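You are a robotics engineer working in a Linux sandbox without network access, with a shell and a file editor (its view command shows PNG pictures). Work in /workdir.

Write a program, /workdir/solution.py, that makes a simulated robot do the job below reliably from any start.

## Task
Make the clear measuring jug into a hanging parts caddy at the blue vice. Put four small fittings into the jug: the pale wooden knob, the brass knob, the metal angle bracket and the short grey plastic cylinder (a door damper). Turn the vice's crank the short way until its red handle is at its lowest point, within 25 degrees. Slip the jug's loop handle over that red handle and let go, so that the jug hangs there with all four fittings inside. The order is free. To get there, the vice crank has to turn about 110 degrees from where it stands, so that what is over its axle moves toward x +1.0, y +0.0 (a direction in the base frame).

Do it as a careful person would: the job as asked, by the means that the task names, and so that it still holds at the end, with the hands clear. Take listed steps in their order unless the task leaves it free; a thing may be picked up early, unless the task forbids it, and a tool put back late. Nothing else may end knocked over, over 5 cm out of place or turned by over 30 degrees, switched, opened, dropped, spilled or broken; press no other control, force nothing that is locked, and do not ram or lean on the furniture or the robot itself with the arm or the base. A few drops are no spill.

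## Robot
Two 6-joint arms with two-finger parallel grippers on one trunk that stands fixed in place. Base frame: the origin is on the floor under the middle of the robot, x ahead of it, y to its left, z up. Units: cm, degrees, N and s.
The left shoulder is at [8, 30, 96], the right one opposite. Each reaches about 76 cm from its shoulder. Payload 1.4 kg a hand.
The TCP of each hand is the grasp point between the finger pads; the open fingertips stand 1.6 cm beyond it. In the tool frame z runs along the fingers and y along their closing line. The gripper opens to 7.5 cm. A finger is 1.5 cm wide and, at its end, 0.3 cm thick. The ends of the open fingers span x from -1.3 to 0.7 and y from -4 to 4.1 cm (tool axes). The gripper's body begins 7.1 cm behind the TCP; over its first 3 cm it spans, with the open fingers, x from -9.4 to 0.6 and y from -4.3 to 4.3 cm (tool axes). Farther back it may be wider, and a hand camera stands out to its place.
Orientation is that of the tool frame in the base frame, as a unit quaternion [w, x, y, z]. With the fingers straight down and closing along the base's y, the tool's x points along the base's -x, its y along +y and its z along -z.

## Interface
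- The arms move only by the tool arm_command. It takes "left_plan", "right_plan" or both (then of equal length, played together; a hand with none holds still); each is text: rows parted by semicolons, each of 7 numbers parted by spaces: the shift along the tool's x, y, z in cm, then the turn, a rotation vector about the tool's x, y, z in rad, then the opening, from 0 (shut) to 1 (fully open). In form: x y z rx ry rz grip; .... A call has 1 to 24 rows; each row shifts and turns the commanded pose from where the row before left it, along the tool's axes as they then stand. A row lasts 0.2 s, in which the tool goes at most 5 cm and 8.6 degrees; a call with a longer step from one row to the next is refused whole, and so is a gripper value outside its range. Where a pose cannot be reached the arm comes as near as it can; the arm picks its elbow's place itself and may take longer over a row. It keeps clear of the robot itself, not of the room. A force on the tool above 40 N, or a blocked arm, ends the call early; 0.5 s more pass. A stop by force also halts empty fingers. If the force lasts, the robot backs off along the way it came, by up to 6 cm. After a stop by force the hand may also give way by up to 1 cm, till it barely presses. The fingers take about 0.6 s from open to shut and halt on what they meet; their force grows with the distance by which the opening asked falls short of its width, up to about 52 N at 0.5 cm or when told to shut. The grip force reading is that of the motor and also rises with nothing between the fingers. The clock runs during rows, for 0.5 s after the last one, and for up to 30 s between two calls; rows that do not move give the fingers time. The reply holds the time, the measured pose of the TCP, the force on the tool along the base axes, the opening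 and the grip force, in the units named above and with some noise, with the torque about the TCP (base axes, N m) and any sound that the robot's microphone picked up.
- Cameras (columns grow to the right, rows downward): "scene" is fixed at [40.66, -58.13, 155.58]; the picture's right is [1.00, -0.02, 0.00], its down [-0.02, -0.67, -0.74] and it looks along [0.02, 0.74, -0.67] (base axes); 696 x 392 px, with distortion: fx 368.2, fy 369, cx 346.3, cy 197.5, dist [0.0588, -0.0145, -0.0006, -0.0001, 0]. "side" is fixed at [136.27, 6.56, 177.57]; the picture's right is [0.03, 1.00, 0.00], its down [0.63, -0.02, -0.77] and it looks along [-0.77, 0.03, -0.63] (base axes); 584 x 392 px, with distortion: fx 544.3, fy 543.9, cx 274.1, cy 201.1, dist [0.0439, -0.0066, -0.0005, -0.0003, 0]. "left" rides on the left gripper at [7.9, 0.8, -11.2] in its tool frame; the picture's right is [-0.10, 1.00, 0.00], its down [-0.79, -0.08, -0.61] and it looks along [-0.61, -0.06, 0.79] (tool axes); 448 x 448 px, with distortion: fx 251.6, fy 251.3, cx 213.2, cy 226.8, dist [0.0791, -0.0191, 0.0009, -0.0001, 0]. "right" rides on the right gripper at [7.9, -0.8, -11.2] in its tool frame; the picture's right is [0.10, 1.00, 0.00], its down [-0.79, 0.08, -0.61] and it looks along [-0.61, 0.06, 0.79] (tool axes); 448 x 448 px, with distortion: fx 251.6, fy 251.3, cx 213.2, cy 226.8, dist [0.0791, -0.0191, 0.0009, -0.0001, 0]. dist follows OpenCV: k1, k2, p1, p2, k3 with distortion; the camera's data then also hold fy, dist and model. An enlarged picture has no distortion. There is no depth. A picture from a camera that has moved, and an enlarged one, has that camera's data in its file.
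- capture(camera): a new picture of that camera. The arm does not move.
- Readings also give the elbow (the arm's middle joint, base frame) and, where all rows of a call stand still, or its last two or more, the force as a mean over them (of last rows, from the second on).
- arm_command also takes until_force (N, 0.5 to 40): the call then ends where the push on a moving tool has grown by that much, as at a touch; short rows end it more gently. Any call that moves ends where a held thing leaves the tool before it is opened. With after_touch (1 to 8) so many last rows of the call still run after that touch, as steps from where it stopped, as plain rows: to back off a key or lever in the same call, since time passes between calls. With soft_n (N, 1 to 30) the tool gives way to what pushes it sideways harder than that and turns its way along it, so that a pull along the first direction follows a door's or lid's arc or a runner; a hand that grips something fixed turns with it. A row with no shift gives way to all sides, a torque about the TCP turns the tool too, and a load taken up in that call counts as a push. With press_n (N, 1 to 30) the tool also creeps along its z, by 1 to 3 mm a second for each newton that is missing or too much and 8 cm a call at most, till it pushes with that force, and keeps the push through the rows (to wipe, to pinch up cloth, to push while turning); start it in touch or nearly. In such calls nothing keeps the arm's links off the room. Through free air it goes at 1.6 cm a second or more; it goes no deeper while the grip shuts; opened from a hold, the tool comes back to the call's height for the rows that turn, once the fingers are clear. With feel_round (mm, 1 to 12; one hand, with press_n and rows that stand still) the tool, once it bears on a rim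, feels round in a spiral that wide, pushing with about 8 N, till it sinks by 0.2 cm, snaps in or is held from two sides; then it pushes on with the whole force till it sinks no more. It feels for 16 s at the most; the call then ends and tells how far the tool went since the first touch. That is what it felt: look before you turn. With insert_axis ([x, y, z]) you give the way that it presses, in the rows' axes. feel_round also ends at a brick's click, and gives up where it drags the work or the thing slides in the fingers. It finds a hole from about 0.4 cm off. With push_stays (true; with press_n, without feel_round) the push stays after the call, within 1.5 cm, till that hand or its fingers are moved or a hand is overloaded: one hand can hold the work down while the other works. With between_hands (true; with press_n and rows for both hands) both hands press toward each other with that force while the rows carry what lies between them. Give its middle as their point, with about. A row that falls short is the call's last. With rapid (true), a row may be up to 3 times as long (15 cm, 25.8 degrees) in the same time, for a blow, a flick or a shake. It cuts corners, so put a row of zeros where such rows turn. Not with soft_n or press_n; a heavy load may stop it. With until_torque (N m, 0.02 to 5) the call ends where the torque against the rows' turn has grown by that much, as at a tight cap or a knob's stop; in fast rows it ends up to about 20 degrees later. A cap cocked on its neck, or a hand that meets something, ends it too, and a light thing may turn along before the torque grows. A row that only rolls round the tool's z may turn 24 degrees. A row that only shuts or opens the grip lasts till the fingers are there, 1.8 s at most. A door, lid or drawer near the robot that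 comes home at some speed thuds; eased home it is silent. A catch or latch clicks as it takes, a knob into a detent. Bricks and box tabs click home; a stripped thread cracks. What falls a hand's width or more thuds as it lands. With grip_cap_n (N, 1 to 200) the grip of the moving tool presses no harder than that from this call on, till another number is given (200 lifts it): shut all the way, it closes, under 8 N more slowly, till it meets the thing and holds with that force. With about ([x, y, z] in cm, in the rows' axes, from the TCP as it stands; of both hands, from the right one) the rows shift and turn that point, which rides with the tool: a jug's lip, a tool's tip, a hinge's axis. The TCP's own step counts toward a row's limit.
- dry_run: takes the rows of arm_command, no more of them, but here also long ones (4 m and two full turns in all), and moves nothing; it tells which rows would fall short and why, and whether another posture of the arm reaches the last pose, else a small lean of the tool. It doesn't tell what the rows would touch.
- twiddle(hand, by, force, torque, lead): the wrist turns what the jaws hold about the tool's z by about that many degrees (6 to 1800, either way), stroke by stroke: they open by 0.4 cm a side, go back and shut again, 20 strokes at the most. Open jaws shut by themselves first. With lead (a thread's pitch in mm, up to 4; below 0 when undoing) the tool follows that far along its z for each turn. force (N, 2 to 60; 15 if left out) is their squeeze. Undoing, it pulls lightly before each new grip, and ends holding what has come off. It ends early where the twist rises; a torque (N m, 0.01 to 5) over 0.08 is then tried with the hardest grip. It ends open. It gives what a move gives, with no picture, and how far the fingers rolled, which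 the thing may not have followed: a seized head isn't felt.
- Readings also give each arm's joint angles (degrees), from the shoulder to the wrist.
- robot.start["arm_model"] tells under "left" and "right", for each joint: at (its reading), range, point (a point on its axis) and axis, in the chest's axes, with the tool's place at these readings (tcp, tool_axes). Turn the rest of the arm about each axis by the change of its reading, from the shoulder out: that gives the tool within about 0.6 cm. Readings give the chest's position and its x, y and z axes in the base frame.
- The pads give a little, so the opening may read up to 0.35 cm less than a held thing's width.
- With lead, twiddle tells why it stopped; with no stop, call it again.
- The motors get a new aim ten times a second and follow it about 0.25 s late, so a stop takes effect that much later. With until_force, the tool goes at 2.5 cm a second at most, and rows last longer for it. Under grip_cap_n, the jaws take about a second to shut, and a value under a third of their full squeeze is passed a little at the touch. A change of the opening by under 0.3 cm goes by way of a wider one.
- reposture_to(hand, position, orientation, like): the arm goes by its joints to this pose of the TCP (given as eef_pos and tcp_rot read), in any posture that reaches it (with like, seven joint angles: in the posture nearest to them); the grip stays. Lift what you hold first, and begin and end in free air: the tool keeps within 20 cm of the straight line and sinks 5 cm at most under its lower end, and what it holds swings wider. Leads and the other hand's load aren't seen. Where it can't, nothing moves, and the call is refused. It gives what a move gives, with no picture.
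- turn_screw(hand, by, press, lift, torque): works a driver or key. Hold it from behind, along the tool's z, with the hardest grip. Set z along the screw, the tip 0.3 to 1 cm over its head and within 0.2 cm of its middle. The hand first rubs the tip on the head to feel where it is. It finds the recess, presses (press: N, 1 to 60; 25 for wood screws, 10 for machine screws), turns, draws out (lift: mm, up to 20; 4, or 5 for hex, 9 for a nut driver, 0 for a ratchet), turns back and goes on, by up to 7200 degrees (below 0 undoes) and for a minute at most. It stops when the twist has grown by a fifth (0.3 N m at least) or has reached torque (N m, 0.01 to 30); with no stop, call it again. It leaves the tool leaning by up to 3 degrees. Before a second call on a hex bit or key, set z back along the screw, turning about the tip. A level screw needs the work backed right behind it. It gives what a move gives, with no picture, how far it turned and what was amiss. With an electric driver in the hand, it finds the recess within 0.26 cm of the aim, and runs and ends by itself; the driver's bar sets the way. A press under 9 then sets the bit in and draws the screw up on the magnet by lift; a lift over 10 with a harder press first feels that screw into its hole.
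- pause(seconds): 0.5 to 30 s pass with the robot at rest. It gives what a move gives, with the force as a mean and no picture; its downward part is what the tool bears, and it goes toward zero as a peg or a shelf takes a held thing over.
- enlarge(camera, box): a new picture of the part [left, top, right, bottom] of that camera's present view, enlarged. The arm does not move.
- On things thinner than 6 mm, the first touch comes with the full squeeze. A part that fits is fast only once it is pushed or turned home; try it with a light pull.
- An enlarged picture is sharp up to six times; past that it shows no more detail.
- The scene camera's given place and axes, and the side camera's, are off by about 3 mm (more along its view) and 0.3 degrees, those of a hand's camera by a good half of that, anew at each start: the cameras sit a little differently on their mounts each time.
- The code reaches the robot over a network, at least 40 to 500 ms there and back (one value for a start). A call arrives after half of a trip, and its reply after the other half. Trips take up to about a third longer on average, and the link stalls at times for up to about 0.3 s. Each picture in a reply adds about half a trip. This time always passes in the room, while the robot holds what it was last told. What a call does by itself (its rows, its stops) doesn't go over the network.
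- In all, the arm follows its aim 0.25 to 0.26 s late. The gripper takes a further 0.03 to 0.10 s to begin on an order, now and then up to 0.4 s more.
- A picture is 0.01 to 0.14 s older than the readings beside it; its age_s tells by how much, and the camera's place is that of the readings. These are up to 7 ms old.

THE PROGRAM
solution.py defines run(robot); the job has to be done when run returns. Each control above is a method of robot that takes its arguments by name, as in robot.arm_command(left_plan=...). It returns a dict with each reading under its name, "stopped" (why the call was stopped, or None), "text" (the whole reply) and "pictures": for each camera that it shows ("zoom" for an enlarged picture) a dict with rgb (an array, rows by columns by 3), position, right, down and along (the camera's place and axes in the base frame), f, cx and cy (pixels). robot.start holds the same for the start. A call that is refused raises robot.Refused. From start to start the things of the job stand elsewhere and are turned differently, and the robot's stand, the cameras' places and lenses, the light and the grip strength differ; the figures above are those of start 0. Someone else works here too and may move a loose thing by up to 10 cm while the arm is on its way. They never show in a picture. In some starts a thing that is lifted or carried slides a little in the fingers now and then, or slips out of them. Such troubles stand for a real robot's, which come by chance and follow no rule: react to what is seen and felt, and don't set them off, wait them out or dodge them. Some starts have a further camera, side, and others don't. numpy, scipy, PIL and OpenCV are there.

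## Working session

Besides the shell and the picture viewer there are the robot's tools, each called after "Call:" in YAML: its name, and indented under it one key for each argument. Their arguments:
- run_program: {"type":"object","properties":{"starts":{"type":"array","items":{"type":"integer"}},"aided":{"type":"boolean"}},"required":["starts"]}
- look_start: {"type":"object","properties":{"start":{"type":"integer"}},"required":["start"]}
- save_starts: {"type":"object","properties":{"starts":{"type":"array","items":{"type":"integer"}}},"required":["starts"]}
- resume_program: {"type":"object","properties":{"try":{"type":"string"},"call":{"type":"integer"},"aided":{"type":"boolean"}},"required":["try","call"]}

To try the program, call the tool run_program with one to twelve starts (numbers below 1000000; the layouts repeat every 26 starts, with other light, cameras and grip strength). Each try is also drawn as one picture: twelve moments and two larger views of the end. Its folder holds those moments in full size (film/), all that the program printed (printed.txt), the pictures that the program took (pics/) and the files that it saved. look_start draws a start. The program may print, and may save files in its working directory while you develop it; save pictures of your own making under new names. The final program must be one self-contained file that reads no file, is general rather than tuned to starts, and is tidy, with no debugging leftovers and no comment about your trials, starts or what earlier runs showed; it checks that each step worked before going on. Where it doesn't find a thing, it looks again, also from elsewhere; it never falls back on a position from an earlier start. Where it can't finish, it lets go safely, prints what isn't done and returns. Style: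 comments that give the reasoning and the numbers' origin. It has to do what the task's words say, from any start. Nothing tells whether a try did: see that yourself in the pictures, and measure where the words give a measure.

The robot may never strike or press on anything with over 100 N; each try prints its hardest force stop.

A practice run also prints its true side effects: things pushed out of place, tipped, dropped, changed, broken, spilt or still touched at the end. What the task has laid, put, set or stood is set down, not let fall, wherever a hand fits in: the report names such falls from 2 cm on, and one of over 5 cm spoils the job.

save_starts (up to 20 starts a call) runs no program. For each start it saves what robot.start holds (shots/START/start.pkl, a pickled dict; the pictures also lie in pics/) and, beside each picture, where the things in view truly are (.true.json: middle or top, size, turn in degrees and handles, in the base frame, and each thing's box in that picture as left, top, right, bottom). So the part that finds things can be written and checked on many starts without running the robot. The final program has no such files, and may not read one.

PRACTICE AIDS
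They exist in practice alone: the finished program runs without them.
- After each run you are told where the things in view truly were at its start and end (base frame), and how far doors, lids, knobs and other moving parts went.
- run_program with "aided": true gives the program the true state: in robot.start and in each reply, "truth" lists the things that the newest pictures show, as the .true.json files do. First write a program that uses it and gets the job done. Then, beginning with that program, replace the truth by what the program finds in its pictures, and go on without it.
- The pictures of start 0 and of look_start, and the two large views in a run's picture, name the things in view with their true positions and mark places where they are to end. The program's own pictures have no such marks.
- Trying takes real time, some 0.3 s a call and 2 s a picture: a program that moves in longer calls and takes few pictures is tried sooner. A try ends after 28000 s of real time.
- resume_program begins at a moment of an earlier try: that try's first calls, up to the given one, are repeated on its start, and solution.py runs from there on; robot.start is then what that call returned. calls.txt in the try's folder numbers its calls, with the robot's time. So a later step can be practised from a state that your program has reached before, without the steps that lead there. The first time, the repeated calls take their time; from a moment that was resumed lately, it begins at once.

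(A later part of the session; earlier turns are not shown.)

View /tmp/end_024.png

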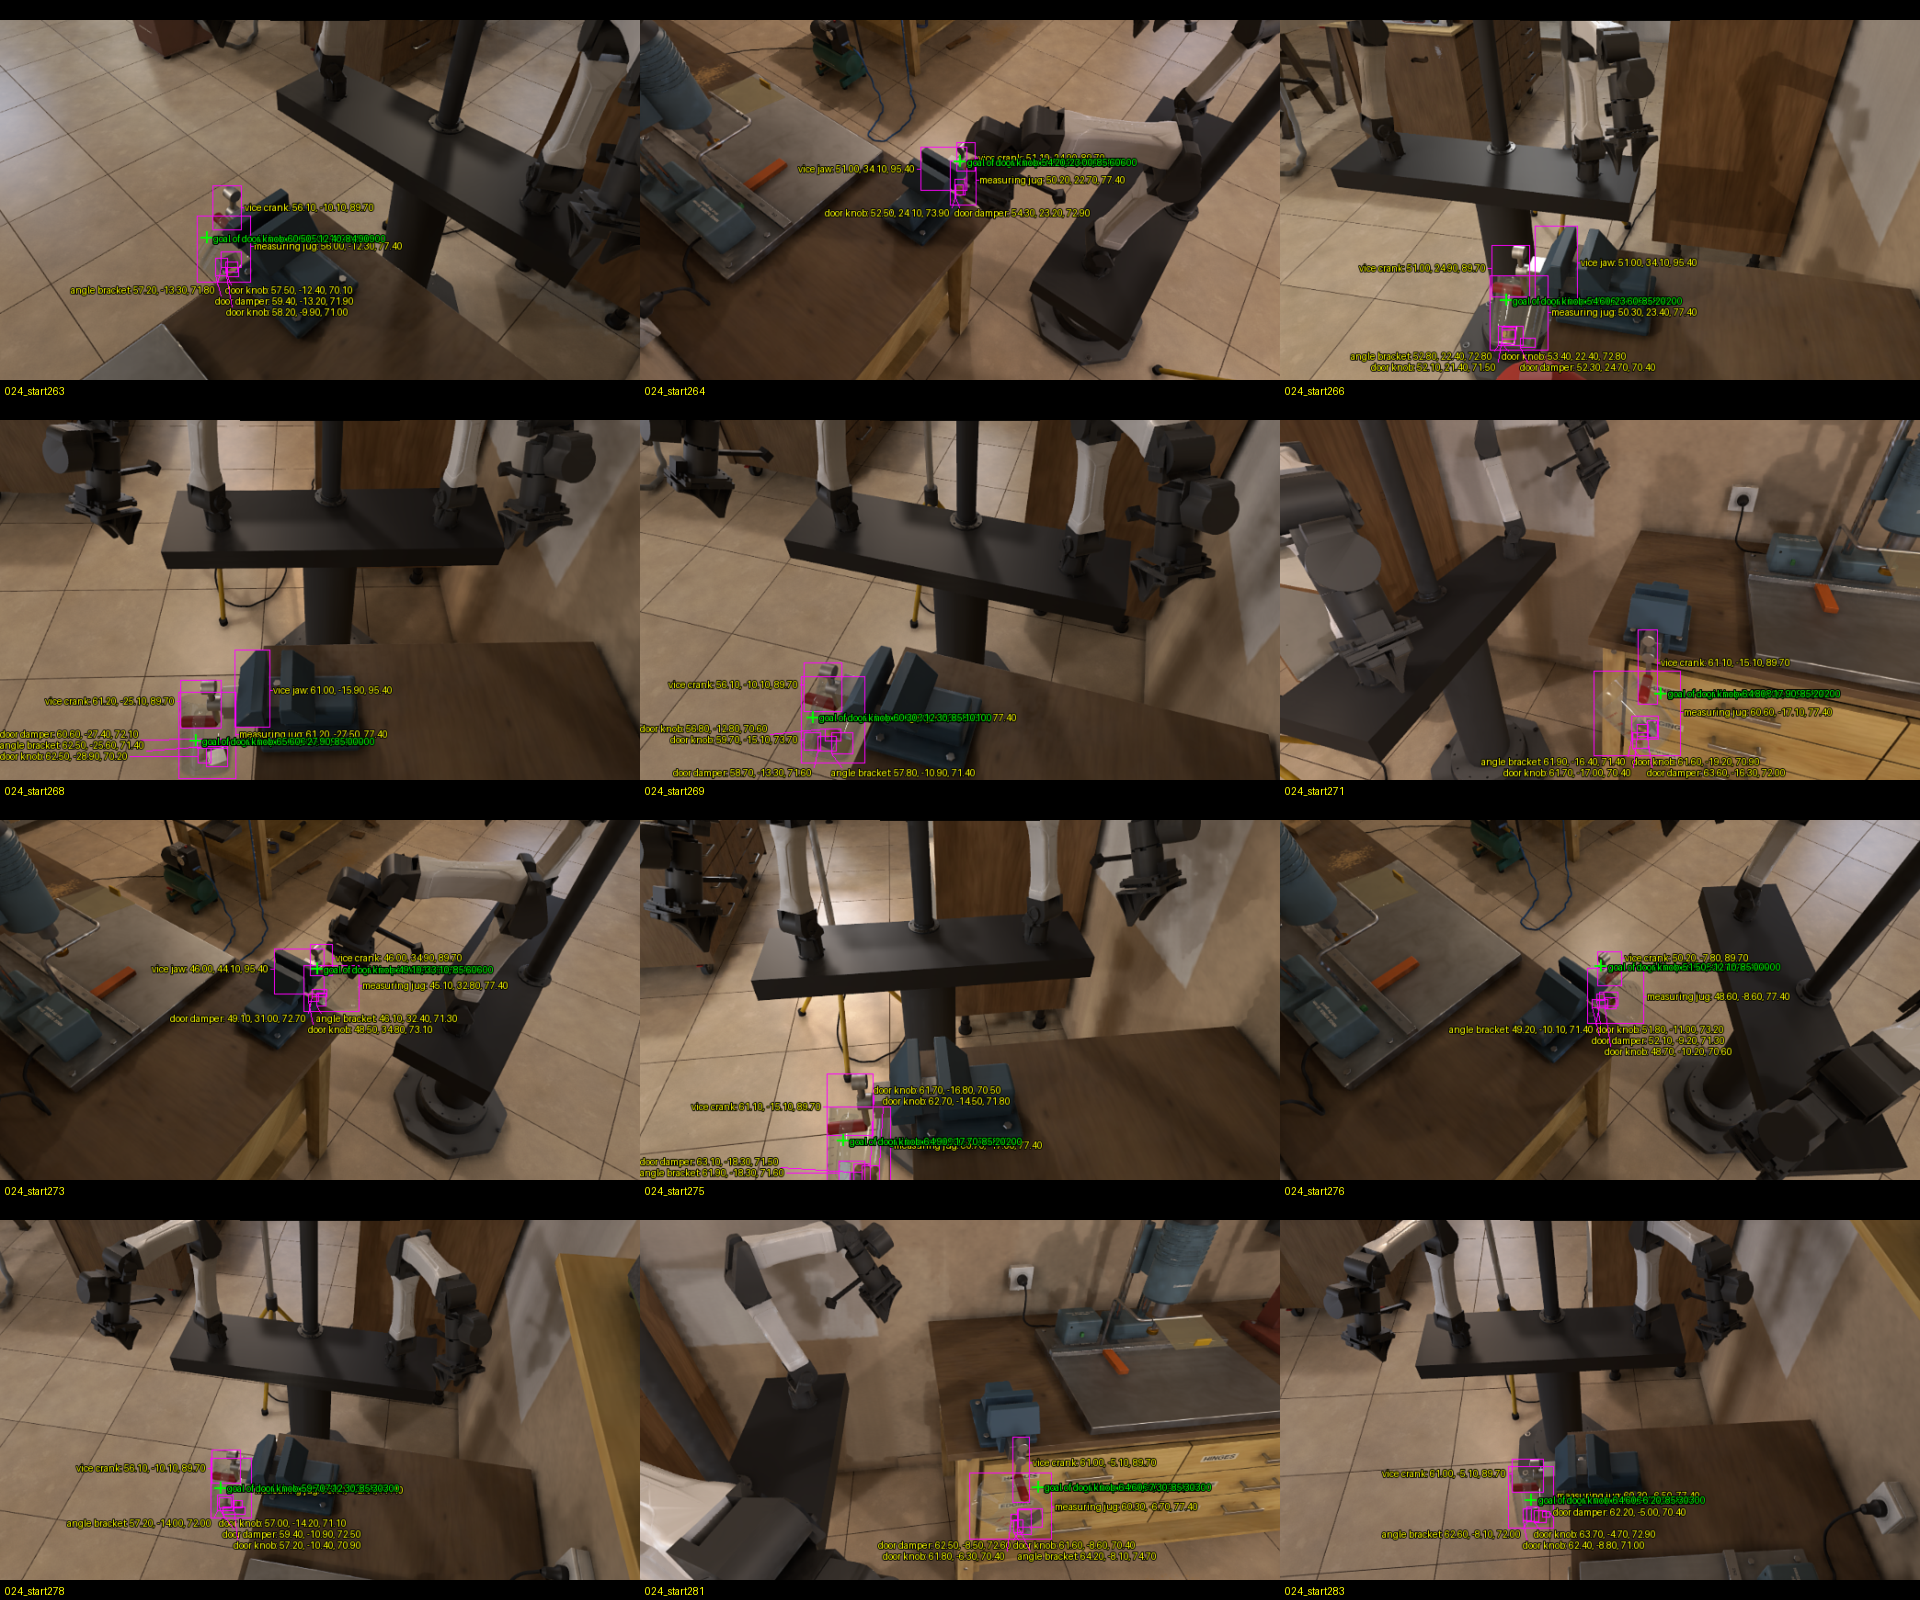

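View /tmp/end_023.png

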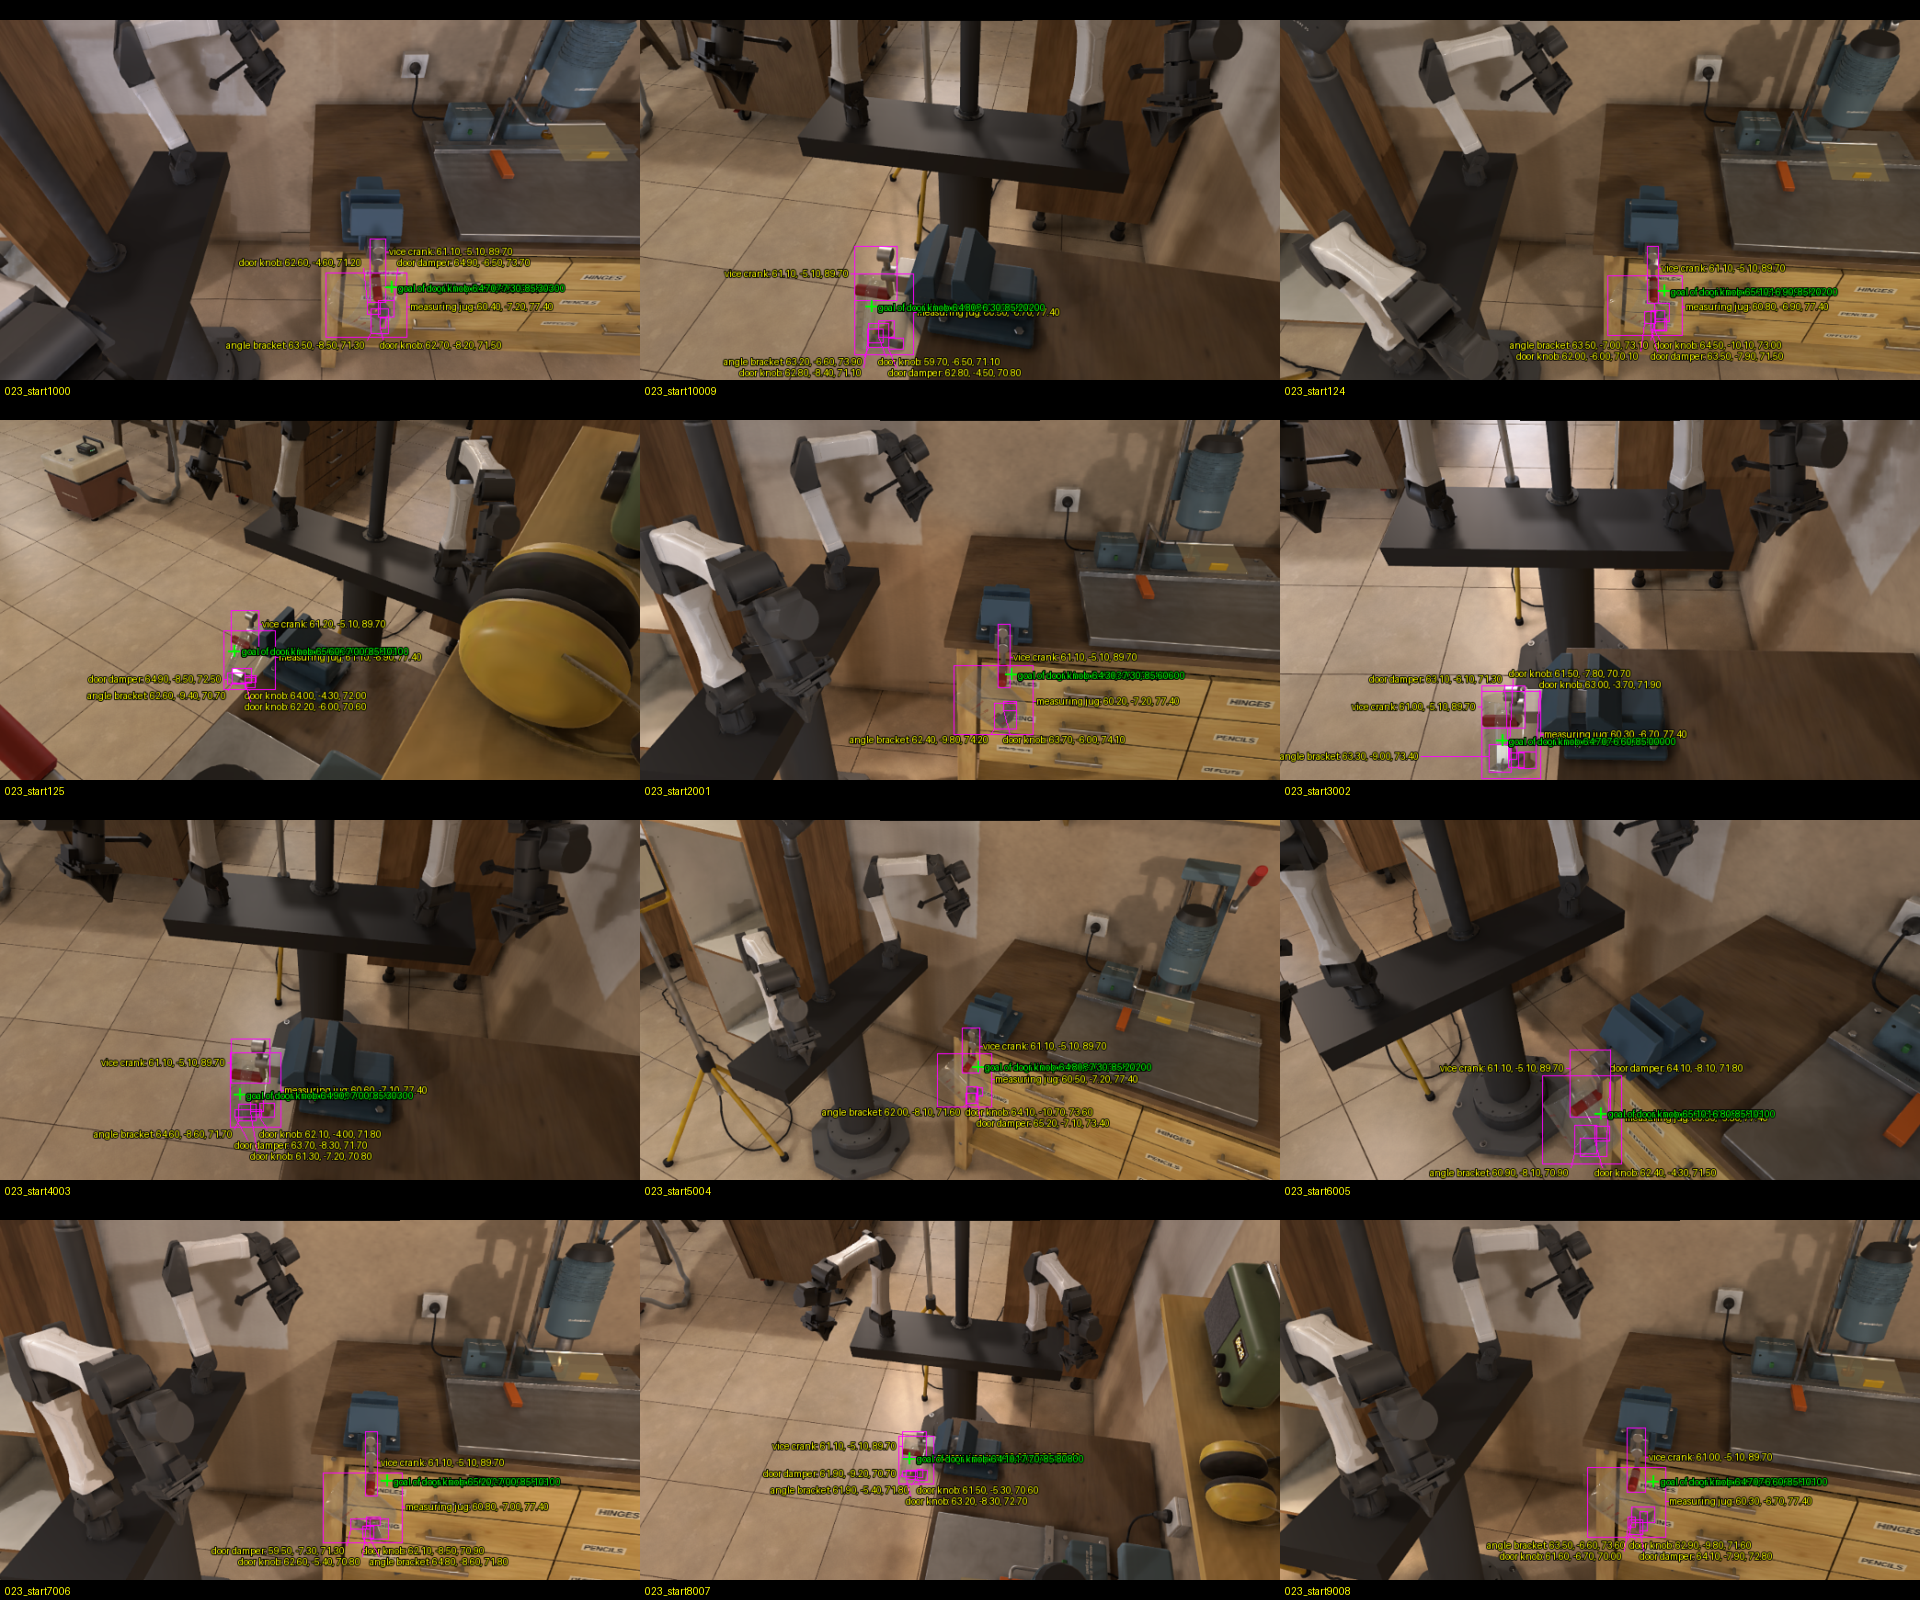

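View /tmp/end_022.png

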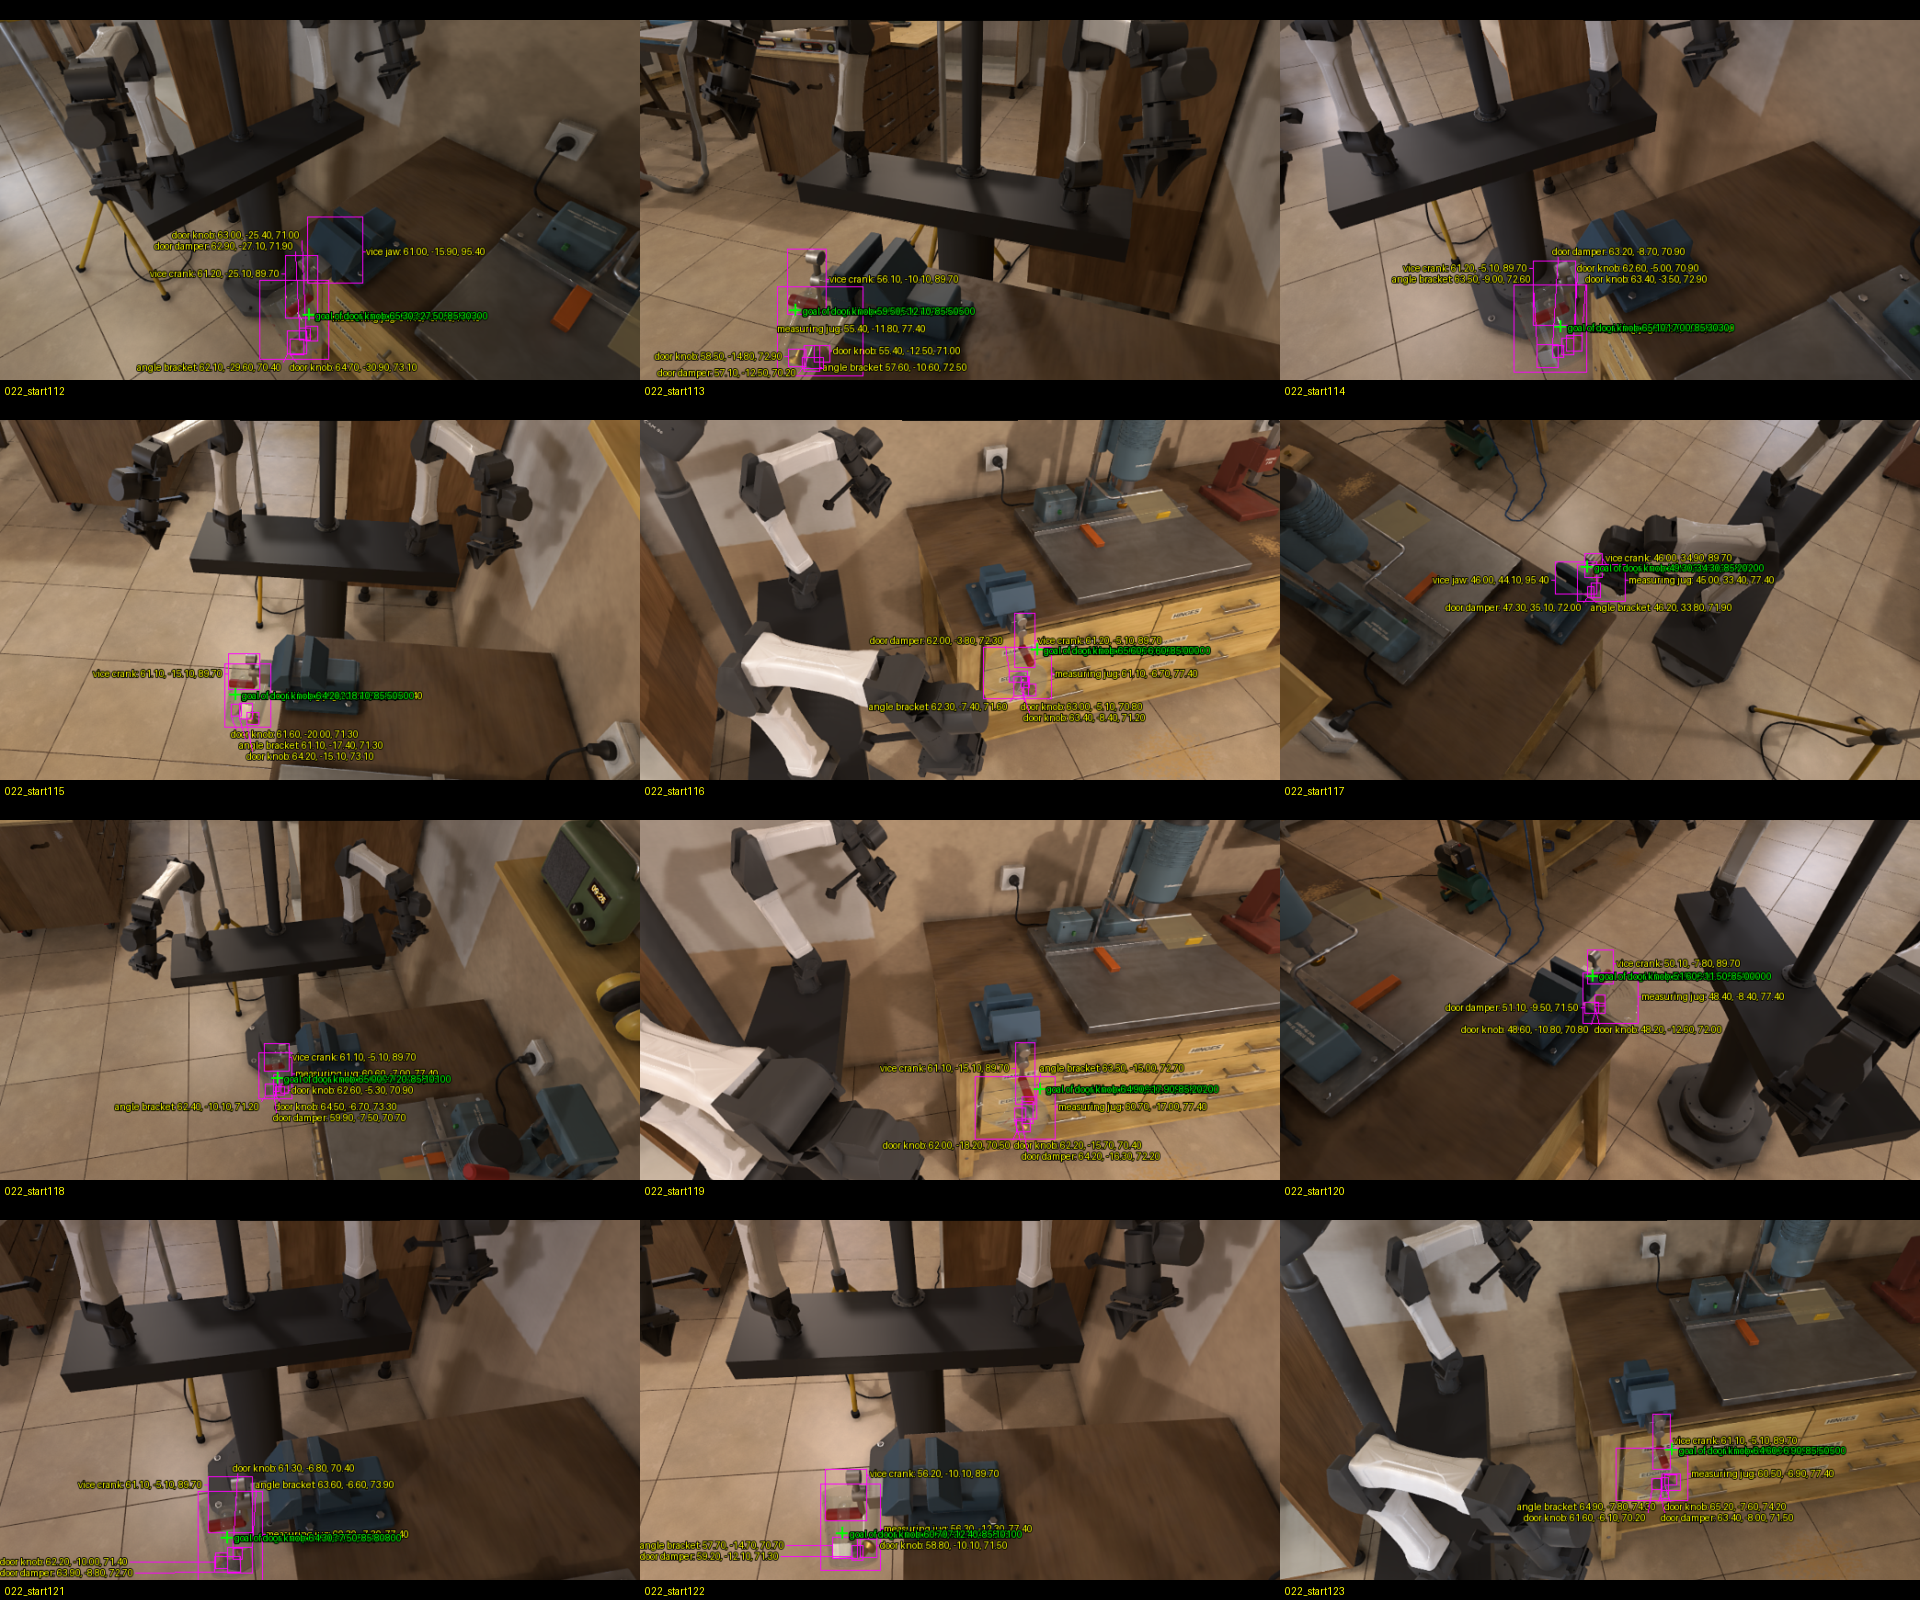

